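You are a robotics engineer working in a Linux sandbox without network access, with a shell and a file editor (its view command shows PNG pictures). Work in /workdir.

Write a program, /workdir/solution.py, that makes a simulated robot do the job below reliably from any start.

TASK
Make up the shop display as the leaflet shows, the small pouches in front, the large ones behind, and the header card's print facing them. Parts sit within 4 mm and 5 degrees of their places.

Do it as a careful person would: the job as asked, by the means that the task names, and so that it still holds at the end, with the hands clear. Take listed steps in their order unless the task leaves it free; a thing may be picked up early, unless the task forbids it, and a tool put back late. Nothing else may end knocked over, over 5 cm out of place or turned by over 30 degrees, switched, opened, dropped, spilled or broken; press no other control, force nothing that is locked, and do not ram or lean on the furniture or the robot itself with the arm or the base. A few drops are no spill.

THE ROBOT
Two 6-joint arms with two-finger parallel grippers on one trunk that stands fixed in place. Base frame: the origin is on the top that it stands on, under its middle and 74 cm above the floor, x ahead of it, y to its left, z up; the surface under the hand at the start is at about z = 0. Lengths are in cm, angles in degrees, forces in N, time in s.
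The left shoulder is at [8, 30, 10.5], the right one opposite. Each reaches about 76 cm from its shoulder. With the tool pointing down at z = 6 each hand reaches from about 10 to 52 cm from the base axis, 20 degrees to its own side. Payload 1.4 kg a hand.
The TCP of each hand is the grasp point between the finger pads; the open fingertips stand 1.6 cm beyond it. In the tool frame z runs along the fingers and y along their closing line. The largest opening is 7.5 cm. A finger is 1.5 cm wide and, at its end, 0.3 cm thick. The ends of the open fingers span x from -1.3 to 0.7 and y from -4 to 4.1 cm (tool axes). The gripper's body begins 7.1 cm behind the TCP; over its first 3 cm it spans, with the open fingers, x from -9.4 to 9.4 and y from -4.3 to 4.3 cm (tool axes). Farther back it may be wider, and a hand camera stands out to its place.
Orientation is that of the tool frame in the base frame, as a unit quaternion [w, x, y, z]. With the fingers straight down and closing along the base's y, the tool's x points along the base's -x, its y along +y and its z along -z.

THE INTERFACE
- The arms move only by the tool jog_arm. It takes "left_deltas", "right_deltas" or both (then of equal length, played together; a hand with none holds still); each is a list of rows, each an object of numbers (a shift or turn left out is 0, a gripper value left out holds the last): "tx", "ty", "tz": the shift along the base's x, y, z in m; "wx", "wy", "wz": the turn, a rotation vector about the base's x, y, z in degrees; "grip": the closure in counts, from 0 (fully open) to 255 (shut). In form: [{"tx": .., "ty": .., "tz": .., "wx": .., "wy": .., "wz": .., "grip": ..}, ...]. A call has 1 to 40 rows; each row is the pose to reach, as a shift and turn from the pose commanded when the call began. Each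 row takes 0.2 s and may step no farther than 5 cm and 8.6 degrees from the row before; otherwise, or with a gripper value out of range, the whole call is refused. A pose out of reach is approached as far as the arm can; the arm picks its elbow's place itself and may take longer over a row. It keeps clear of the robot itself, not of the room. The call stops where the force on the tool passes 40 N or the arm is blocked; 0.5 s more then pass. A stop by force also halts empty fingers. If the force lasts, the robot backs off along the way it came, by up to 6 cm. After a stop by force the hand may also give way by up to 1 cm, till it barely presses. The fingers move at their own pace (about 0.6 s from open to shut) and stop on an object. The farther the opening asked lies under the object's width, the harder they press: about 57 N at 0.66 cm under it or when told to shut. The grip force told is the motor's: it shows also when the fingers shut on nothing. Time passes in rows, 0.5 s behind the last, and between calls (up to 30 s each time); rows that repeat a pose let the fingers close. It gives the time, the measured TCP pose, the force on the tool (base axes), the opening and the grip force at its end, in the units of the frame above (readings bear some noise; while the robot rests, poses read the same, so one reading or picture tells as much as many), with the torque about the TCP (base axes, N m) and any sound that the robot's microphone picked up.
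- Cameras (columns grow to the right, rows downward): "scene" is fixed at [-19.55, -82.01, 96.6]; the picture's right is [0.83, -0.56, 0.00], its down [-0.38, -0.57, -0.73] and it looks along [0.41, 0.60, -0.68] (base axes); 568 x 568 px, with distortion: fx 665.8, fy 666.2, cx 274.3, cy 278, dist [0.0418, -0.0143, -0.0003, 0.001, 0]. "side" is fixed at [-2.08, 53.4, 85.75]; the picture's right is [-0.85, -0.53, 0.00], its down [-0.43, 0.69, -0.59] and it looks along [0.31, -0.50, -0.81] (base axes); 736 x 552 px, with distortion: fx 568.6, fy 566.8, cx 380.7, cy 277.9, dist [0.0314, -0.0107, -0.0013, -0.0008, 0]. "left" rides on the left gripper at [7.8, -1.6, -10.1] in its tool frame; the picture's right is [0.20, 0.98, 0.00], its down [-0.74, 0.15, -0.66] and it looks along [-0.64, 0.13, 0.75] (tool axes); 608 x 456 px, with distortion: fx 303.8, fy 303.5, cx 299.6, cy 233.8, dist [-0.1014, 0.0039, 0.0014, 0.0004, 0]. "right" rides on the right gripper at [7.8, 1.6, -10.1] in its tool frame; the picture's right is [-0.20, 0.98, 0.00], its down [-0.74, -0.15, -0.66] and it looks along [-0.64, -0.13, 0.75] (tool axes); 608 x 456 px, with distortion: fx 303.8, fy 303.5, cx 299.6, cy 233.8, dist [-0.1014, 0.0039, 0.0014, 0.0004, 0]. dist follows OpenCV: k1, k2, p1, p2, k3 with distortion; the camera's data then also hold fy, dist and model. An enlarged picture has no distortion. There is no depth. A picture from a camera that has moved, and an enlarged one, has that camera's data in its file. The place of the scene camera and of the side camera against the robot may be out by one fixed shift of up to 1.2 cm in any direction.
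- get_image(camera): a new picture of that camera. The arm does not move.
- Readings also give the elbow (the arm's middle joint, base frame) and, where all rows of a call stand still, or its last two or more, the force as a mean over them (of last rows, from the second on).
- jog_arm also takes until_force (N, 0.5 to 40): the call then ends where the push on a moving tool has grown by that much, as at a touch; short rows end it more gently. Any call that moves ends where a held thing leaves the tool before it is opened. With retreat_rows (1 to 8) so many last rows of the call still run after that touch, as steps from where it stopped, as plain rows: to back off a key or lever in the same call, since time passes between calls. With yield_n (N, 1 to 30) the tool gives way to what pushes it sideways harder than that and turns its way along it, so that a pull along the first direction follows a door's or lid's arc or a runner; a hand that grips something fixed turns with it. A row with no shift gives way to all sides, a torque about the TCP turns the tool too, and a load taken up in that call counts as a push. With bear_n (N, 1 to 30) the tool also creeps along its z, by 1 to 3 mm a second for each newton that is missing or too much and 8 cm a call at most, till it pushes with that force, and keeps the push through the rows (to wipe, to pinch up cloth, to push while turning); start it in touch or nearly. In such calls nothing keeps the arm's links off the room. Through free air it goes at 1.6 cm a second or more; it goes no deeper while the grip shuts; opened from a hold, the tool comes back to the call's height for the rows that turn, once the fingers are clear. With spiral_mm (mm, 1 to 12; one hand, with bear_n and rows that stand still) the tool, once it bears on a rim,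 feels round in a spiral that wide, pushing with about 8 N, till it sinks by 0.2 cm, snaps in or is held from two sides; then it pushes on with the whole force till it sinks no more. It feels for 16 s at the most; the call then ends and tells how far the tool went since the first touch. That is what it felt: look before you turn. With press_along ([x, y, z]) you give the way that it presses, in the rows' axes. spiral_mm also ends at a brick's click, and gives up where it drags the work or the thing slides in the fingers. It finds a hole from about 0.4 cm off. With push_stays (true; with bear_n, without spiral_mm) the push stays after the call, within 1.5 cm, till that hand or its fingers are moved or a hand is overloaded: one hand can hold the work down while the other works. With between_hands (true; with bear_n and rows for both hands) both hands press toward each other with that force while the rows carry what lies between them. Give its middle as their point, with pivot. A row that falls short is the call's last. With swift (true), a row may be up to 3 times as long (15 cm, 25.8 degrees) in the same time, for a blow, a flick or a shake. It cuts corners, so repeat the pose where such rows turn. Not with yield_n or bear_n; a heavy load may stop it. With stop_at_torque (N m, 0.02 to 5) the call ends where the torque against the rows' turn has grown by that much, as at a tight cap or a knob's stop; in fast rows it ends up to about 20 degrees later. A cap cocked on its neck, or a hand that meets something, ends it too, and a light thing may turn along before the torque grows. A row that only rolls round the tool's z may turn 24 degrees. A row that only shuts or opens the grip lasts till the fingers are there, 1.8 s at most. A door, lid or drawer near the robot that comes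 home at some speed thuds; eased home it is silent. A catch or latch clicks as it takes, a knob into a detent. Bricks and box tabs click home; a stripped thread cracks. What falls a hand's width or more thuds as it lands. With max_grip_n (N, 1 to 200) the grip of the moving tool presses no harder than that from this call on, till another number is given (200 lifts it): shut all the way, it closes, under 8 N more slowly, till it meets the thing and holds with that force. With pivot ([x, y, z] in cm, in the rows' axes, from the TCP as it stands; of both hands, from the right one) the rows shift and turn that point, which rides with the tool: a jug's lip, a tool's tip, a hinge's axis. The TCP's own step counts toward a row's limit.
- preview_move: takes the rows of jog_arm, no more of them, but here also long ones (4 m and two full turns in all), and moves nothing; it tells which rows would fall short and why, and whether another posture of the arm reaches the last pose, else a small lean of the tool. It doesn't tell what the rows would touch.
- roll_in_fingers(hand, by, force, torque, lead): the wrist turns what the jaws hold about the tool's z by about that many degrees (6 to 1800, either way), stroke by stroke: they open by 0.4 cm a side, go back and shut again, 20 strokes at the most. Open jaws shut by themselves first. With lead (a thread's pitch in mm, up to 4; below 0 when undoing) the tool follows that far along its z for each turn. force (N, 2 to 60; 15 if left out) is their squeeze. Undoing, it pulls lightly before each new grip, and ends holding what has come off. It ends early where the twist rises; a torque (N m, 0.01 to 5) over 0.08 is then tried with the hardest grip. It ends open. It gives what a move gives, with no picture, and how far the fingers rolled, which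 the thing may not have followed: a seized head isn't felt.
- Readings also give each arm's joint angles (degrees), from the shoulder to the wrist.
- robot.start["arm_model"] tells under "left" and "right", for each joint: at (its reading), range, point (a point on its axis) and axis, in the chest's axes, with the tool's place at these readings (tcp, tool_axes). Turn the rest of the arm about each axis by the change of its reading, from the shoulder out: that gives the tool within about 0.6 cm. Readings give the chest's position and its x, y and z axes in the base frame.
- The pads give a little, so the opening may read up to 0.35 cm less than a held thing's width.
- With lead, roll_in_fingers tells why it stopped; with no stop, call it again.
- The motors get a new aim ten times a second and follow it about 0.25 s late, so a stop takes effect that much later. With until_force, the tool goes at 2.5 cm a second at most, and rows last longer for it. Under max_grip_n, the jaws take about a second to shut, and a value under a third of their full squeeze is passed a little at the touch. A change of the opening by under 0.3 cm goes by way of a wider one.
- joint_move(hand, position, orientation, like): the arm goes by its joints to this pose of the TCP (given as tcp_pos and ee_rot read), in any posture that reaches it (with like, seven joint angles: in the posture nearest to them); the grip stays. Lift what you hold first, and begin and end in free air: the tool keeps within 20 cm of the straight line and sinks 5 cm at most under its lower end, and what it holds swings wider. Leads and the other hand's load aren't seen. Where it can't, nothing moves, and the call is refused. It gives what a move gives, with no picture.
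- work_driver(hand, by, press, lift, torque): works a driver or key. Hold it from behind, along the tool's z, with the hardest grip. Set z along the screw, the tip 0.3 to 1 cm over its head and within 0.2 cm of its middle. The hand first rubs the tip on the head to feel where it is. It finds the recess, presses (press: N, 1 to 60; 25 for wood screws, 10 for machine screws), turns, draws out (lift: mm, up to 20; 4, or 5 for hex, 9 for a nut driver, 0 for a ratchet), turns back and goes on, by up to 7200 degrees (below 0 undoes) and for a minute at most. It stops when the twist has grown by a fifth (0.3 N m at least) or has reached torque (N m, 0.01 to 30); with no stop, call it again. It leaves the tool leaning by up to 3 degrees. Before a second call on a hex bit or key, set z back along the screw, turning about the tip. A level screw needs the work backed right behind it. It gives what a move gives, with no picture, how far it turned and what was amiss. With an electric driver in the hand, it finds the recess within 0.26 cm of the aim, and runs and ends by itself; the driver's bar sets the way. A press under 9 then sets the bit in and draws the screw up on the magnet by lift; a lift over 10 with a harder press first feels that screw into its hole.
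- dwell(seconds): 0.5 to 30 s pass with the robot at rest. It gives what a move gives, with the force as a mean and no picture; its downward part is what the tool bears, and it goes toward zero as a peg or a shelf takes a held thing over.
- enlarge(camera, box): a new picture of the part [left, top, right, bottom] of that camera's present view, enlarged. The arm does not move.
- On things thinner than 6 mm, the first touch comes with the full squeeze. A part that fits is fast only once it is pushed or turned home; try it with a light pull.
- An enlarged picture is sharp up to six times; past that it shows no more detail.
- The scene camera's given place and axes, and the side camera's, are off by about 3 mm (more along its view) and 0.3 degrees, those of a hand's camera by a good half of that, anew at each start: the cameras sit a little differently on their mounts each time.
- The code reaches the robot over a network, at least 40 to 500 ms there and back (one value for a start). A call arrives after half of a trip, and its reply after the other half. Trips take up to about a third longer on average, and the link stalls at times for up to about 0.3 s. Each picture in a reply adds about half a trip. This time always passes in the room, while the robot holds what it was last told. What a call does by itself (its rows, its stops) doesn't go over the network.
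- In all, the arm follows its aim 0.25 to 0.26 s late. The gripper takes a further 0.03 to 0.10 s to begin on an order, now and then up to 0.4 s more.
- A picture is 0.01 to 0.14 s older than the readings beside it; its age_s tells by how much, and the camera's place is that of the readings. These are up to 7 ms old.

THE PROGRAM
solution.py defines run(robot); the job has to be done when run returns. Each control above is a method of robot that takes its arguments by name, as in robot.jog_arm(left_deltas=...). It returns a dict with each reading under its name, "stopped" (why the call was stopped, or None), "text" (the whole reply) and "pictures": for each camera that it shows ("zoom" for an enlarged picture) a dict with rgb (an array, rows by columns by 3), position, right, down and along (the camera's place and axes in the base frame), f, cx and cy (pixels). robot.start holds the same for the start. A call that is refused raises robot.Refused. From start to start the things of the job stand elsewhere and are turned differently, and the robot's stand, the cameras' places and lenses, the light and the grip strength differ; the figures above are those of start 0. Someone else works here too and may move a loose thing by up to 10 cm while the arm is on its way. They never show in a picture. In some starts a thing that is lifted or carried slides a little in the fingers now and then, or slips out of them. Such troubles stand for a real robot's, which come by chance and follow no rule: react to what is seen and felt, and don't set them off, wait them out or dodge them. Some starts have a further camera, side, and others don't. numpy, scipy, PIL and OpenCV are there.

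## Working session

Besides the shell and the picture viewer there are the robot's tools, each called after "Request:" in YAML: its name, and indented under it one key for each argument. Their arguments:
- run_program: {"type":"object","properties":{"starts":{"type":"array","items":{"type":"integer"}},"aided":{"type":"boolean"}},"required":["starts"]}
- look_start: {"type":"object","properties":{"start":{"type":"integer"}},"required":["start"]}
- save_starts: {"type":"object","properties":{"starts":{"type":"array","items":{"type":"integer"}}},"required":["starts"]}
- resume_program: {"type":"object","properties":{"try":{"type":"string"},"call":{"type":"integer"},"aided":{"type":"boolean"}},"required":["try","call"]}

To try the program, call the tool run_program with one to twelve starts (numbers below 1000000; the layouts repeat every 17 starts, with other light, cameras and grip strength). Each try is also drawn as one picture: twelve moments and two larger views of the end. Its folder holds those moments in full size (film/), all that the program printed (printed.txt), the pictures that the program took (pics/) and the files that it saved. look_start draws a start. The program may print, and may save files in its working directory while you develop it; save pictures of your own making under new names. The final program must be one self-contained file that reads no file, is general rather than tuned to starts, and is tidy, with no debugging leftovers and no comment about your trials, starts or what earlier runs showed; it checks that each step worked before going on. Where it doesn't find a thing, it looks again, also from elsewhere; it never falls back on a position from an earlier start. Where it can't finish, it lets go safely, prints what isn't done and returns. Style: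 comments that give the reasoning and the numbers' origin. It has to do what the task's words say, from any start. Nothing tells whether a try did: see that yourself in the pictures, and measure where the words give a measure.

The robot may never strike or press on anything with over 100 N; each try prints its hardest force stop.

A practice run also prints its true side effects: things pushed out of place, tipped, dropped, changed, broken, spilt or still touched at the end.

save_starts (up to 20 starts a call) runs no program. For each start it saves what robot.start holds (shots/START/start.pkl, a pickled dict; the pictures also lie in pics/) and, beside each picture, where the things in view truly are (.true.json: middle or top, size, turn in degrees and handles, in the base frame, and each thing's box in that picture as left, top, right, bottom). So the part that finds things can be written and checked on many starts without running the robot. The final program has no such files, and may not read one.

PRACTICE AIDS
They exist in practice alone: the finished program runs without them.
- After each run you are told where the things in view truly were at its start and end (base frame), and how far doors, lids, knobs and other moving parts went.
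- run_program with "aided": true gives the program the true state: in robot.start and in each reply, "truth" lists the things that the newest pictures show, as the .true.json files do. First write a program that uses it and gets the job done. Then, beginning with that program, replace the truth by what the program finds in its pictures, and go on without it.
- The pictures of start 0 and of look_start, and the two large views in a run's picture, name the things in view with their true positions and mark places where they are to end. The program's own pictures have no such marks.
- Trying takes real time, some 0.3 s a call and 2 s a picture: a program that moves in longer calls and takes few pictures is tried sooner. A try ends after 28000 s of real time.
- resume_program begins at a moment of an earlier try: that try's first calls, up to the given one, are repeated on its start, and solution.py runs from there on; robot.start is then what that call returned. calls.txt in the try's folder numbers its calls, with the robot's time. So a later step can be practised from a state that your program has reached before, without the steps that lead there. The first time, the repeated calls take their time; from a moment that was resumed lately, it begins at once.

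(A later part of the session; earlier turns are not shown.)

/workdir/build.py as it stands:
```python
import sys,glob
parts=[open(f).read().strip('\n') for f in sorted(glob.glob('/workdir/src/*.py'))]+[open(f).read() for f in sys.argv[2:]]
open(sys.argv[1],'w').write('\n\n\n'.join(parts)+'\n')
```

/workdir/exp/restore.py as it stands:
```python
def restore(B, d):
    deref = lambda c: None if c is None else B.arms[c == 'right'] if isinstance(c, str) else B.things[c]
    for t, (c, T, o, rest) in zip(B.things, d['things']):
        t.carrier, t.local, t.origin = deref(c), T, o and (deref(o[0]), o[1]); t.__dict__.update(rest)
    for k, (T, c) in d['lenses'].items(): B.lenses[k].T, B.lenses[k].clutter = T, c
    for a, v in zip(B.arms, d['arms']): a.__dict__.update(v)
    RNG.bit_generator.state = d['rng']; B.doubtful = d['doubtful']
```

```bash
cd /workdir && cat src/j_handle.py
```

```text
# ------------------------------------------------------------------- picking and placing

TIPS = np.array([(0, 0, 1.6), (0, 0, -1.6)])
# How far off a hand may find the tray or the rack from where the fixed cameras put it.
SINCE_SURVEY = spread((1.0, 1.0, 0.4), (0.6, 0.6, 2.5))


def in_fingers(thing, opening):
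    """The opening reads 4.2 on a pouch, 0.2 on a card and 0 on nothing."""
    return 3.6 < opening < 4.9 if thing.round else 0.08 < opening < 0.55


def foot(thing):
    """The points that go in first: a pouch's middle, a card's two corners."""
    return np.outer([0] if thing.round else [-1, 1], (thing.solid.high[0], 0, 0))


class Handler(Chooser):
    """Takes a thing and sets it down, measuring each step in close-up pictures."""

    # Measuring

    def sight(self, arm, thing):
        """Find a thing exactly, as this arm reckons, before it is gripped."""
        view, carrier = self.look(arm), thing.carrier
        if isinstance(carrier, Thing) and not self.follow_up([view], carrier, SINCE_SURVEY):
            raise Surprise(f"the {carrier.name} isn't where it was")
        T, others = thing.pose, self.but([thing])
        if carrier is None:
            fallen, colour = slant(T) > 20 * DEG, thing.solid.materials[0]
            T = T if fallen else flatten(T)
            # At full stretch the arm's model can be out by a centimetre.
            for leeway in ((0.9, 0.9, 0.35), (1.3, 1.3, 0.9)):
                prior = spread(leeway, 0) + spread(0, np.multiply((1, 1, 0), 10 if fallen else 0.8), T)
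                fits = {height: Fit([view], [(make_pouch(height, colour), T)], others, apply(T, 4 * UP), prior)
                        for height in POUCH_HEIGHTS}
                fit = fits[thing.solid.high[2]]
                if fit.share > 0.7:
                    break
            if not fit.good or fit.share < max(other.share for other in fits.values()) - 0.08:
                raise Surprise(f"the {thing.name} isn't where it was")
        else:
            leeway = (0.5, 1.0) if thing.held else (0.2, 0.5) if thing.round else ((0.3, 0.05, 0.05), (1.0, 0.1, 0.2))
            fit = Fit([view], [(thing.solid, T)], others, T[:3, 3], spread(*leeway, T))
        if fit.good:
            thing.put(fit.M @ T, carrier)
        elif thing.round:
            self.confirm(thing, [view])
        elif thing.dropped and not thing.held:
            raise Surprise(f"the {thing.name} can't be found")

    def views_of_tray(self, arm, thing):
        """Pictures whose cameras are all placed by the tray, as this arm reckons it. The hand's
        own camera sees a card edge on, so for a card the other cameras look too."""
        view = self.look(arm)
        views = [view] if self.follow_up([view], self.tray, spread((0.6, 0.6, 0.3), (0.5, 0.5, 1.2))) else []
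        if not thing.round or not views:
            more = [self.look(self.other(arm))] + self.fixed_views(np.vstack([self.tray.points(), thing.points()]))
            views += [view for view in more if self.register_near(view).firm]
        if not views:
            raise Surprise("the tray isn't where it was")
        return views

    def measure(self, thing, views):
        """Find how the thing lies in the fingers. The pads fix its middle plane, but for the error
        of the camera's mount; within that plane it may be as before, have slid, or even have swung round."""
        arm, level = thing.carrier, thing.local.copy()
        if not in_fingers(thing, arm.opening):
            raise Surprise(f"the {thing.name} has slipped out")
        level[1, :3] = unit(level[1, :3] * (1, 1, 0) if thing.round else level[1, :3] * (0, 1, 0))
        u, _, vt = np.linalg.svd(level[:3, :3] * [[1], [100], [1]])
        T, tool = arm.pose @ pose(u @ vt, level[:3, 3] * (1, 0, 1)), arm.pose

        def fitted(cm, degrees, swing=0):
            start = tool @ turn(1, swing * DEG) @ inv(tool) @ T
            fit = Fit(views, [(thing.solid, start)], self.but([thing]), tool[:3, 3], spread((cm, 0.08, cm), (0.4, degrees, 0.4), tool))
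            return fit.share * fit.good - 0.05 * cm - 0.1 * bool(swing), fit.M @ start

        results = [fitted(0.2, 0.8), fitted(0.9, 6)]
        if max(result[0] for result in results) < 0.55:
            results += [fitted(0.9, 6, swing) for swing in range(-75, 76, 15) if swing]
        merit, T = max(results, key=lambda result: result[0])
        if merit > 0.45:
            thing.put(T, arm)
        return merit > 0.45

    def confirm(self, thing, views):
        if not self.inspect(thing, views):
            if thing.round:
                thing.lose()
            raise Surprise(f"the {thing.name} isn't where it was set down")

    # Gripping

    def way_back(self, arm, thing, tool):
        """Poses a centimetre apart from the tool pose to the backed one, as far as they are in reach."""
        poses = between(tool, backing(arm, thing, tool))
        return [tool, *itertools.takewhile(lambda T: arm.room(arm.angles(T)) > -0.5 * DEG, poses)]

    def close_on(self, arm, thing, tool):
        """From the backed pose to the tool pose, and shut; or else back again."""
        way = self.way_back(arm, thing, tool)
        planner = Planner(arm, self.spheres(arm), self.obstacles(arm, [thing], postures=[]))
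        if not planner.clearance(arm.angles(np.array(way))).min() > -0.3:
            raise Trouble(f"something is in the way to the {thing.name}")
        try:
            for goals, pace, tolerance in (([way[-1], way[:4][-1]], 1.5, 0.2), ([tool], 1.0, 0.15)):
                arm.line(*goals, pace=pace)
                arm.settle(TIPS, tolerance, 2)
                arm.settle(TIPS, 0.4, 2)
                if arm.miss(TIPS) > 0.5:
                    raise Surprise(f"the hand has met something at the {thing.name}")
            arm.grip(0)
            if not in_fingers(thing, arm.opening):
                raise Surprise(f"the fingers missed the {thing.name}")
        except Trouble:
            self.back_off(arm, thing, way[-1])
            raise

    def back_off(self, arm, thing, backed, taking=True):
        """Fingers that have shut on nothing stay shut, as they might push something over in opening."""
        arm.relax()
        if arm.opening > 0.08:
            arm.grip(gape(thing, taking))
        arm.line(backed, pace=1.5)

    def let_go(self, thing, carrier):
        arm = thing.carrier
        thing.put(thing.pose, carrier)
        self.back_off(arm, thing, self.way_back(arm, thing, arm.pose)[-1], False)

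    def lift(self, arm):
        """Straight up, as far as the arm can, till fingers and load are higher than any pouch."""
        centres, radii = self.body(arm)
        height = TALLEST["pouch"] + 1 - (centres[:, 2] - radii)[self.spheres(arm)[:, 0] == 6].min()
        if height > 0.5:
            column = arm.column(forward(arm.base, arm.aim), height)
            with suppress(NoWay):
                self.give_way(self.other(arm), column[::-3], 0.3)
            arm.follow(column, 1.5)

    def give_way(self, arm, postures, margin):
        """Park the arm if it is in the way of the other in these postures."""
        planner = self.planner(arm, postures=postures)
        if planner.clearance(arm.q) < min(margin, self.planner(arm, postures=[]).clearance(arm.q)):
            self.park(arm, WORK_AREA, postures=postures)

    # Moving things

    def make_room(self, thing, plan):
        """The other hand keeps out of the way; when a card is to go in, it watches from the side."""
        arm, watcher = plan.arm, self.other(plan.arm)
        poses = [] if thing.held else [self.source(thing, plan)]
        poses += [] if plan.after is None else [self.target(thing, plan), self.target(thing, plan, DEPTH + 0.6)]
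        tools, T = np.array(poses) @ plan.grip, poses[-1]
        postures = np.array([*arm.angles(backing(arm, thing, tools[:2])), *arm.angles(tools)])
        postures = np.vstack([q for tool in tools[:2] for q in arm.column(tool, 12)[:0:-6]] + [postures])
        postures = postures[np.isfinite(postures).all(1)]

        def broadside(_, view):
            return (0.2 + abs(unit(view.eye - T[:3, 3]) @ T[:3, 1])) / norm(view.eye - T[:3, 3])

        if not thing.round and plan.after is not None:
            points = np.vstack([thing.points(T)[::3], apply(self.tray.pose, RIM)])
            with suppress(NoWay):
                return self.travel(watcher, self.viewpoints(watcher, points, self.group(self.tray), (26, 48), broadside, postures), 2.5)
        self.give_way(watcher, np.vstack([np.linspace(postures[0], postures[-1], 4), postures]), 1.5)

    def look_over_rack(self):
        """The hand is to come within millimetres of the header, so its lean has to be known beforehand."""
        def edge_on(_, view):
            return 1.5 - abs(unit(view.eye - points.mean(0)) @ self.rack.pose[:3, 1])

        arm = min(self.arms, key=lambda arm: norm((arm.base - self.rack.pose)[:3, 3]))
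        points = np.vstack([self.rack.points(), self.header.points()])
        self.travel(arm, self.viewpoints(arm, points, self.group(self.rack), (24, 36), edge_on), 2.5, TALLEST["pouch"])
        if not self.follow_up([self.look(arm)], self.rack, SINCE_SURVEY):
            raise Surprise("the rack isn't where it was")

    def tip_back(self, divider):
        """The gripper's body, 8.6 cm wide, gets down to the divider only while the header leans away
        from it. Coming from the side, just over the dividers, it tips the header over in its slot."""
        def tool(gap):
            over = shift(z=3.5) @ self.source(divider, plan) @ plan.grip
            flank = apply(inv(self.rack.pose @ leaning) @ over, [(0, -4.3, -9), (0, 4.3, -9)])[:, 1].max()
            return shift(*-self.rack.pose[:3, 1] * (flank + CARD / 2 + gap)) @ over

        seen, leaning = self.header.local, RACKED[-1][1]
        self.header.local = leaning
        plan = self.plan(divider)
        arm, self.header.local = plan.arm, seen
        self.make_room(divider, plan)
        arm.grip(gape(divider, True))
        self.travel(arm, [arm.angles(tool(4.5))], floor=TALLEST["pouch"])
        self.sight(arm, divider)
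        arm.line(tool(0.0), pace=0.5)
        arm.settle(TIPS, 0.15, 2)
        arm.line(tool(4.5))
        self.header.local = leaning

    def fetch(self, thing, plan):
        arm = plan.arm
        arm.grip(gape(thing, True))
        self.travel(arm, [arm.angles(backing(arm, thing, self.source(thing, plan) @ plan.grip))], floor=TALLEST["pouch"])
        self.glance()
        self.sight(arm, thing)
        tool, lifted = (self.source(thing, plan, height) @ plan.grip for height in (0, depth_at(thing, True) + 1))
        self.close_on(arm, thing, tool)
        thing.origin, thing.carrier, thing.local = (thing.carrier, thing.local), arm, inv(plan.grip)
        arm.line(lifted, pace=0.8)
        self.lift(arm)

    def pass_on(self, card):
        giver, taker = card.carrier, self.other(card.carrier)
        gives, takes, grip = self.meeting(card)
        self.park(taker, WORK_AREA, postures=np.linspace(giver.q, gives, 4))
        self.travel(giver, [gives], floor=TALLEST["pouch"])
        taker.grip(gape(card, True))
        self.travel(taker, [takes[1]], floor=TALLEST["pouch"])
        self.sight(taker, card)
        self.close_on(taker, card, card.pose @ grip)
        card.carrier, card.local = taker, inv(grip)
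        self.back_off(giver, card, giver.pose @ shift(z=-8))

    def bring(self, thing, plan):
        """Carry it to 3 cm over the tray's rim; that leaves room in case it has slid down. A card's
        far end can sink by more, so a card is looked at from higher up first."""
        def column():
            return plan.arm.column(self.target(thing, plan, DEPTH + 1.0) @ inv(thing.local), 6.0, thing.local[:3, 3])

        arm = plan.arm
        self.travel(arm, column()[::-2], floor=TALLEST["pouch"])
        if not thing.round:
            before = thing.pose
            self.locate_held(thing, plan)
            if norm(thing.points() - thing.points(before)).max() > 2:
                raise Trouble(f"the {thing.name} has turned in the fingers")
        arm.follow([arm.aim] * 2 + [q for q in column()[::-1] if forward(arm.base, q)[2, 3] < arm.pose[2, 3]][:-2], 1.5)

    def lower(self, thing, T, tolerance, tries=3, pace=0.6):
        """Move the held thing to T. Friction leaves it up to 2 mm high, or 4 mm for a moment when a
        joint breaks loose; if it stays that high, it has met something."""
        arm, points = thing.carrier, apply(thing.local, foot(thing))
        arm.line(T @ inv(thing.local), pace=pace)
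        for limits in ((tolerance, tries), (0.15, 1), (0.15, 1)):
            arm.settle(points, *limits)
            if (apply(thing.pose, foot(thing)) - apply(T, foot(thing)))[:, 2].max() < 0.38:
                return
        raise Trouble(f"the {thing.name} doesn't go in")

    def touch_down(self, thing, T, press):
        """The last millimetres down to T, aiming a little below it; gives the height that is left."""
        arm = thing.carrier
        for attempt in range(3):
            height = (apply(thing.pose, foot(thing)) - apply(T, foot(thing)))[:, 2].max()
            if attempt and height < 0.12:
                break
            arm.line(shift(z=-np.clip(height + press, 0.2, 0.8 if attempt == 0 else 0.35)) @ forward(arm.base, arm.aim), pace=0.4)
        return (apply(thing.pose, foot(thing)) - apply(T, foot(thing)))[:, 2].max()

    def locate_held(self, thing, plan):
        views = self.views_of_tray(plan.arm, thing) if plan.place is None else [self.look(plan.arm)]
        return self.measure(thing, views)

    def stand(self, pouch, plan):
        if not self.locate_held(pouch, plan):
            raise Trouble(f"the {pouch.name} isn't seen in the fingers")
        self.lower(pouch, self.target(pouch, plan, DEPTH + 0.5), 0.25, pace=1.0)
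        self.lower(pouch, self.target(pouch, plan, DEPTH - 0.8), 0.3, 2)
        self.lower(pouch, self.target(pouch, plan, 0.7), 0.3, 2, 1.0)
        # Every move takes up the gears' play anew, by a millimetre, and on the floor the pouch could no
        # longer be shifted. So it is looked at again after each, and left to slide down the last 1.5 mm.
        for attempt in range(5):
            self.locate_held(pouch, plan)
            miss = (pouch.pose - self.target(pouch, plan))[:3, 3]
            if attempt == 4 or norm(miss[:2]) < 0.11 and miss[2] < 0.35:
                break
            self.lower(pouch, self.target(pouch, plan, 0.15), 0.07, 4)
        plan.arm.grip(gape(pouch, False))
        self.let_go(pouch, self.tray if plan.place is None else None)

    def insert(self, card, plan):
        """A card is only 2 mm shorter than its place. So one end goes in first, a little inside
        its wall, and slides up to that; the other end is then sure to clear its own."""
        arm, half = plan.arm, card.solid.high[0]
        play, extra = 0.2 if card.solid is HEADER else 0.1, 0.08 * (card.failures % 3)

        def at(end, height, inside, rise):
            slope = shift(end * (half + play - inside)) @ turn(1, end * rise / (2 * half)) @ shift(-end * half)
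            return self.target(card, plan, height) @ slope

        end = max((-1, 1), key=lambda end: arm.room(arm.angles(at(end, DEPTH + 0.6, 0.28, 1.0) @ inv(card.local))))
        seen = self.locate_held(card, plan)
        self.lower(card, at(end, DEPTH + 0.6, 0.28 + extra, 1.0), 0.12, 4)
        if not (self.locate_held(card, plan) or seen):
            raise Trouble(f"the {card.name} isn't seen in the fingers")
        self.lower(card, at(end, DEPTH + 0.25, 0.28 + extra, 1.0), 0.12, 4)
        self.lower(card, at(end, DEPTH - 0.6, 0.28 + extra, 1.0), 0.12, 2)
        self.lower(card, at(end, DEPTH - 0.6, -0.12 - extra, 1.0), 0.12, 3)
        self.lower(card, at(end, DEPTH - 1.2, -0.12 - extra, 0.0), 0.12, 2)
        self.lower(card, at(end, 0.8, play, 0.0), 0.15, 2)
        self.locate_held(card, plan)
        self.lower(card, at(end, 0.4, play, 0.0), 0.1, 2)
        arm.line(at(end, 0.0, play, 0.0) @ inv(card.local), pace=0.4)
        if self.touch_down(card, self.target(card, plan), 0.3) > 0.5:
            raise Trouble(f"the {card.name} doesn't go home")
        self.let_go(card, self.tray)
        card.local = card.goal @ turn(2, plan.after[0])

    def put_back(self, thing):
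        def target(height):
            return shift(z=height) @ (local if carrier is None else carrier.pose @ local) @ ways

        arm, (carrier, local) = thing.carrier, thing.origin
        ways = turn(2, np.arange(0, 360, 15 if thing.round else 180) * DEG)
        ways = ways[arm.room(arm.angles(target(0) @ inv(thing.local))).argmax()]
        self.travel(arm, arm.column(target(DEPTH + 1) @ inv(thing.local), 6.0)[::-2], floor=TALLEST["pouch"])
        view = self.look(arm)
        if carrier:
            self.follow_up([view], carrier, SINCE_SURVEY)
        self.measure(thing, [view])
        for height in (DEPTH + 1, RACK_DEPTH + 0.7, 0.4):
            self.lower(thing, target(height), 0.12)
        self.touch_down(thing, target(0), 0.2)
        self.let_go(thing, carrier)

    def put_down(self, thing):
        """Let it go as low as it gets from here."""
        arm = thing.carrier
        q = arm.angles(shifts(np.outer(np.arange(0, 60, 0.3), -UP)) @ arm.pose)
        clear = (arm.room(q) > -DEG) & (Planner(arm, self.spheres(arm), self.obstacles(arm)).clearance(q) > 0)
        arm.follow([arm.q, *q[clear[1:].argmin()::-5][::-1]], 1.5)
        self.let_go(thing, None)

    def carry_out(self, thing, plan):
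        if not thing.held or plan.after is not None:
            self.make_room(thing, plan)
        if not thing.held:
            self.fetch(thing, plan)
        if plan.after is None:
            return self.pass_on(thing)
        self.bring(thing, plan)
        (self.stand if thing.round else self.insert)(thing, plan)

    def move(self, thing):
        """One stage of its way to its goal."""
        if thing in self.cards[-2:] and thing.carrier is self.rack is self.header.carrier:
            self.look_over_rack()
            if thing is not self.header and self.header.local[2, 1] > -1.7 * DEG:
                return self.tip_back(thing)
        plan = self.plan(thing)
        try:
            self.carry_out(thing, plan)
        except Trouble:
            if thing.known:
                where = self.target if thing.held and plan.after is not None else self.source
                thing.setbacks.append((plan.arm.hand, where(thing, plan) @ plan.grip))
            raise
        if thing.placed:
            thing.settings += 1
            self.confirm(thing, self.views_of_tray(plan.arm, thing))
```

```bash
cd /workdir && cat src/k_job.py
```

```text
# --------------------------------------------------------------------------------- the job

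def offset(thing):
    """How far its middle is from its place in the tray, or infinity if it leans by over 3.5 degrees."""
    if not thing.placed or slant(thing.local) > 3.5 * DEG:
        return np.inf
    middle = UP * thing.solid.high[2] / 2
    return norm(apply(thing.local, middle) - apply(thing.goal, middle))


def misplaced(thing, grace=0.0):
    """The pictures are good to 0.6 mm, so a good part of the 4 mm is kept in hand; less each time that a
    pouch has been set down. A card that is home in its slot can't be out by more than 3.6 mm."""
    return offset(thing) > min(0.37, 0.2 + 0.03 * thing.settings + grace if thing.round else 1)


class Worker(Handler):
    """Goes through the leaflet's steps, and gets over what goes wrong on the way."""

    def __init__(self, robot):
        super().__init__(robot)
        # The divider next to the header goes first, while the header still leans away from it.
        self.order = [self.cards[i] for i in (4, 3, 0, 1, 2)] + self.pouches + [self.header]
        self.doubtful = True

    def persist(self, step, thing=None, tries=8):
        """Do a step; after any trouble get clear, look things over if need be, and try again."""
        for attempt in range(tries):
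            try:
                if attempt:
                    self.get_clear()
                if self.doubtful:
                    self.survey()
                    self.doubtful = False
                return step()
            except FAULTS as trouble:
                print(f"{trouble}; trying again" if attempt < tries - 1 else trouble)
                self.doubtful |= isinstance(trouble, Surprise) or attempt % 3 == 2
                if thing:
                    thing.failures += 1
        raise GiveUp

    def get_clear(self):
        for thing in self.order:
            if thing.held and not in_fingers(thing, thing.carrier.opening):
                thing.lose()
                self.doubtful = True
        for arm in self.arms:
            arm.relax()
            if not self.group(arm) and arm.opening < 1.2:
                arm.grip(1.5)
        for arm in self.arms:
            self.lift(arm)

    def place(self, thing):
        def step():
            for _ in range(6):
                if not misplaced(thing):
                    return
                if not thing.known:
                    raise Surprise(f"the {thing.name} can't be found")
                self.move(thing)
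            raise Trouble(f"the {thing.name} doesn't get to its place")

        self.persist(step, thing)

    def check(self):
        """Measure all that is in the tray, from both hands and the fixed cameras."""
        points, views = np.vstack([thing.points() for thing in self.group(self.tray)]), []
        for arm in self.arms:
            self.park(self.other(arm), points)
            self.travel(arm, self.viewpoints(arm, points, self.group(self.tray), (24, 34), lambda _, view: 0.1 - view.T[2, 2]),
                        floor=TALLEST["pouch"])
            views.append(self.look(arm))
        self.park(self.arms[1], points)
        self.glance()
        views = [view for view in views + self.fixed_views(points) if self.register_near(view).firm]
        if not views:
            raise Surprise("the tray isn't where it was")
        for thing in self.group(self.tray)[1:]:
            self.confirm(thing, views)

    def work(self):
        self.get_ready()
        # The header would be in the way of putting a pouch right, so there is a check before it too.
        for steps in (self.order[:-1], self.order):
            for _ in range(3):
                due = [thing for thing in steps if misplaced(thing, 0.05)]
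                if not due:
                    break
                for thing in due:
                    self.place(thing)
                self.persist(self.check, tries=3)

    def let_go_safely(self):
        """What is still in a hand goes back where it came from, or else straight down."""
        for thing, step in itertools.product(self.order, (self.put_back, self.put_back, self.put_down)):
            with suppress(*FAULTS):
                if thing.held:
                    self.get_clear()
            with suppress(*FAULTS):
                if thing.held:
                    step(thing)
        for step in (self.lift, lambda arm: self.park(arm, WORK_AREA)):
            for arm in self.arms:
                with suppress(*FAULTS):
                    step(arm)


def run(robot):
    worker = Worker(robot)
    with suppress(GiveUp, *FAULTS):
        worker.work()
    undone = [thing.name for thing in worker.order if offset(thing) > 0.4]
    if undone:
        worker.let_go_safely()
        print("Not done:", ", ".join(undone))
    else:
        print("The display is made up.")
```

```bash
cd /workdir && cat > exp/opt.txt <<'E'
{139: {'drop': [('medium orange pouch', 'bring', 0.75)]},
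 152: {'scene': 1}, 157: {'scene': 1}}
E
python build.py solution.py exp/dbg.py && python -c "import ast;ast.parse(open('solution.py').read())" && rm -rf w/src_bak9 && cp -r src w/src_bak9 && df -h /workdir | tail -1 && du -sh runs
```

```text
/dev/vda        252G   11G   71G  14% /
8.8G	runs
```

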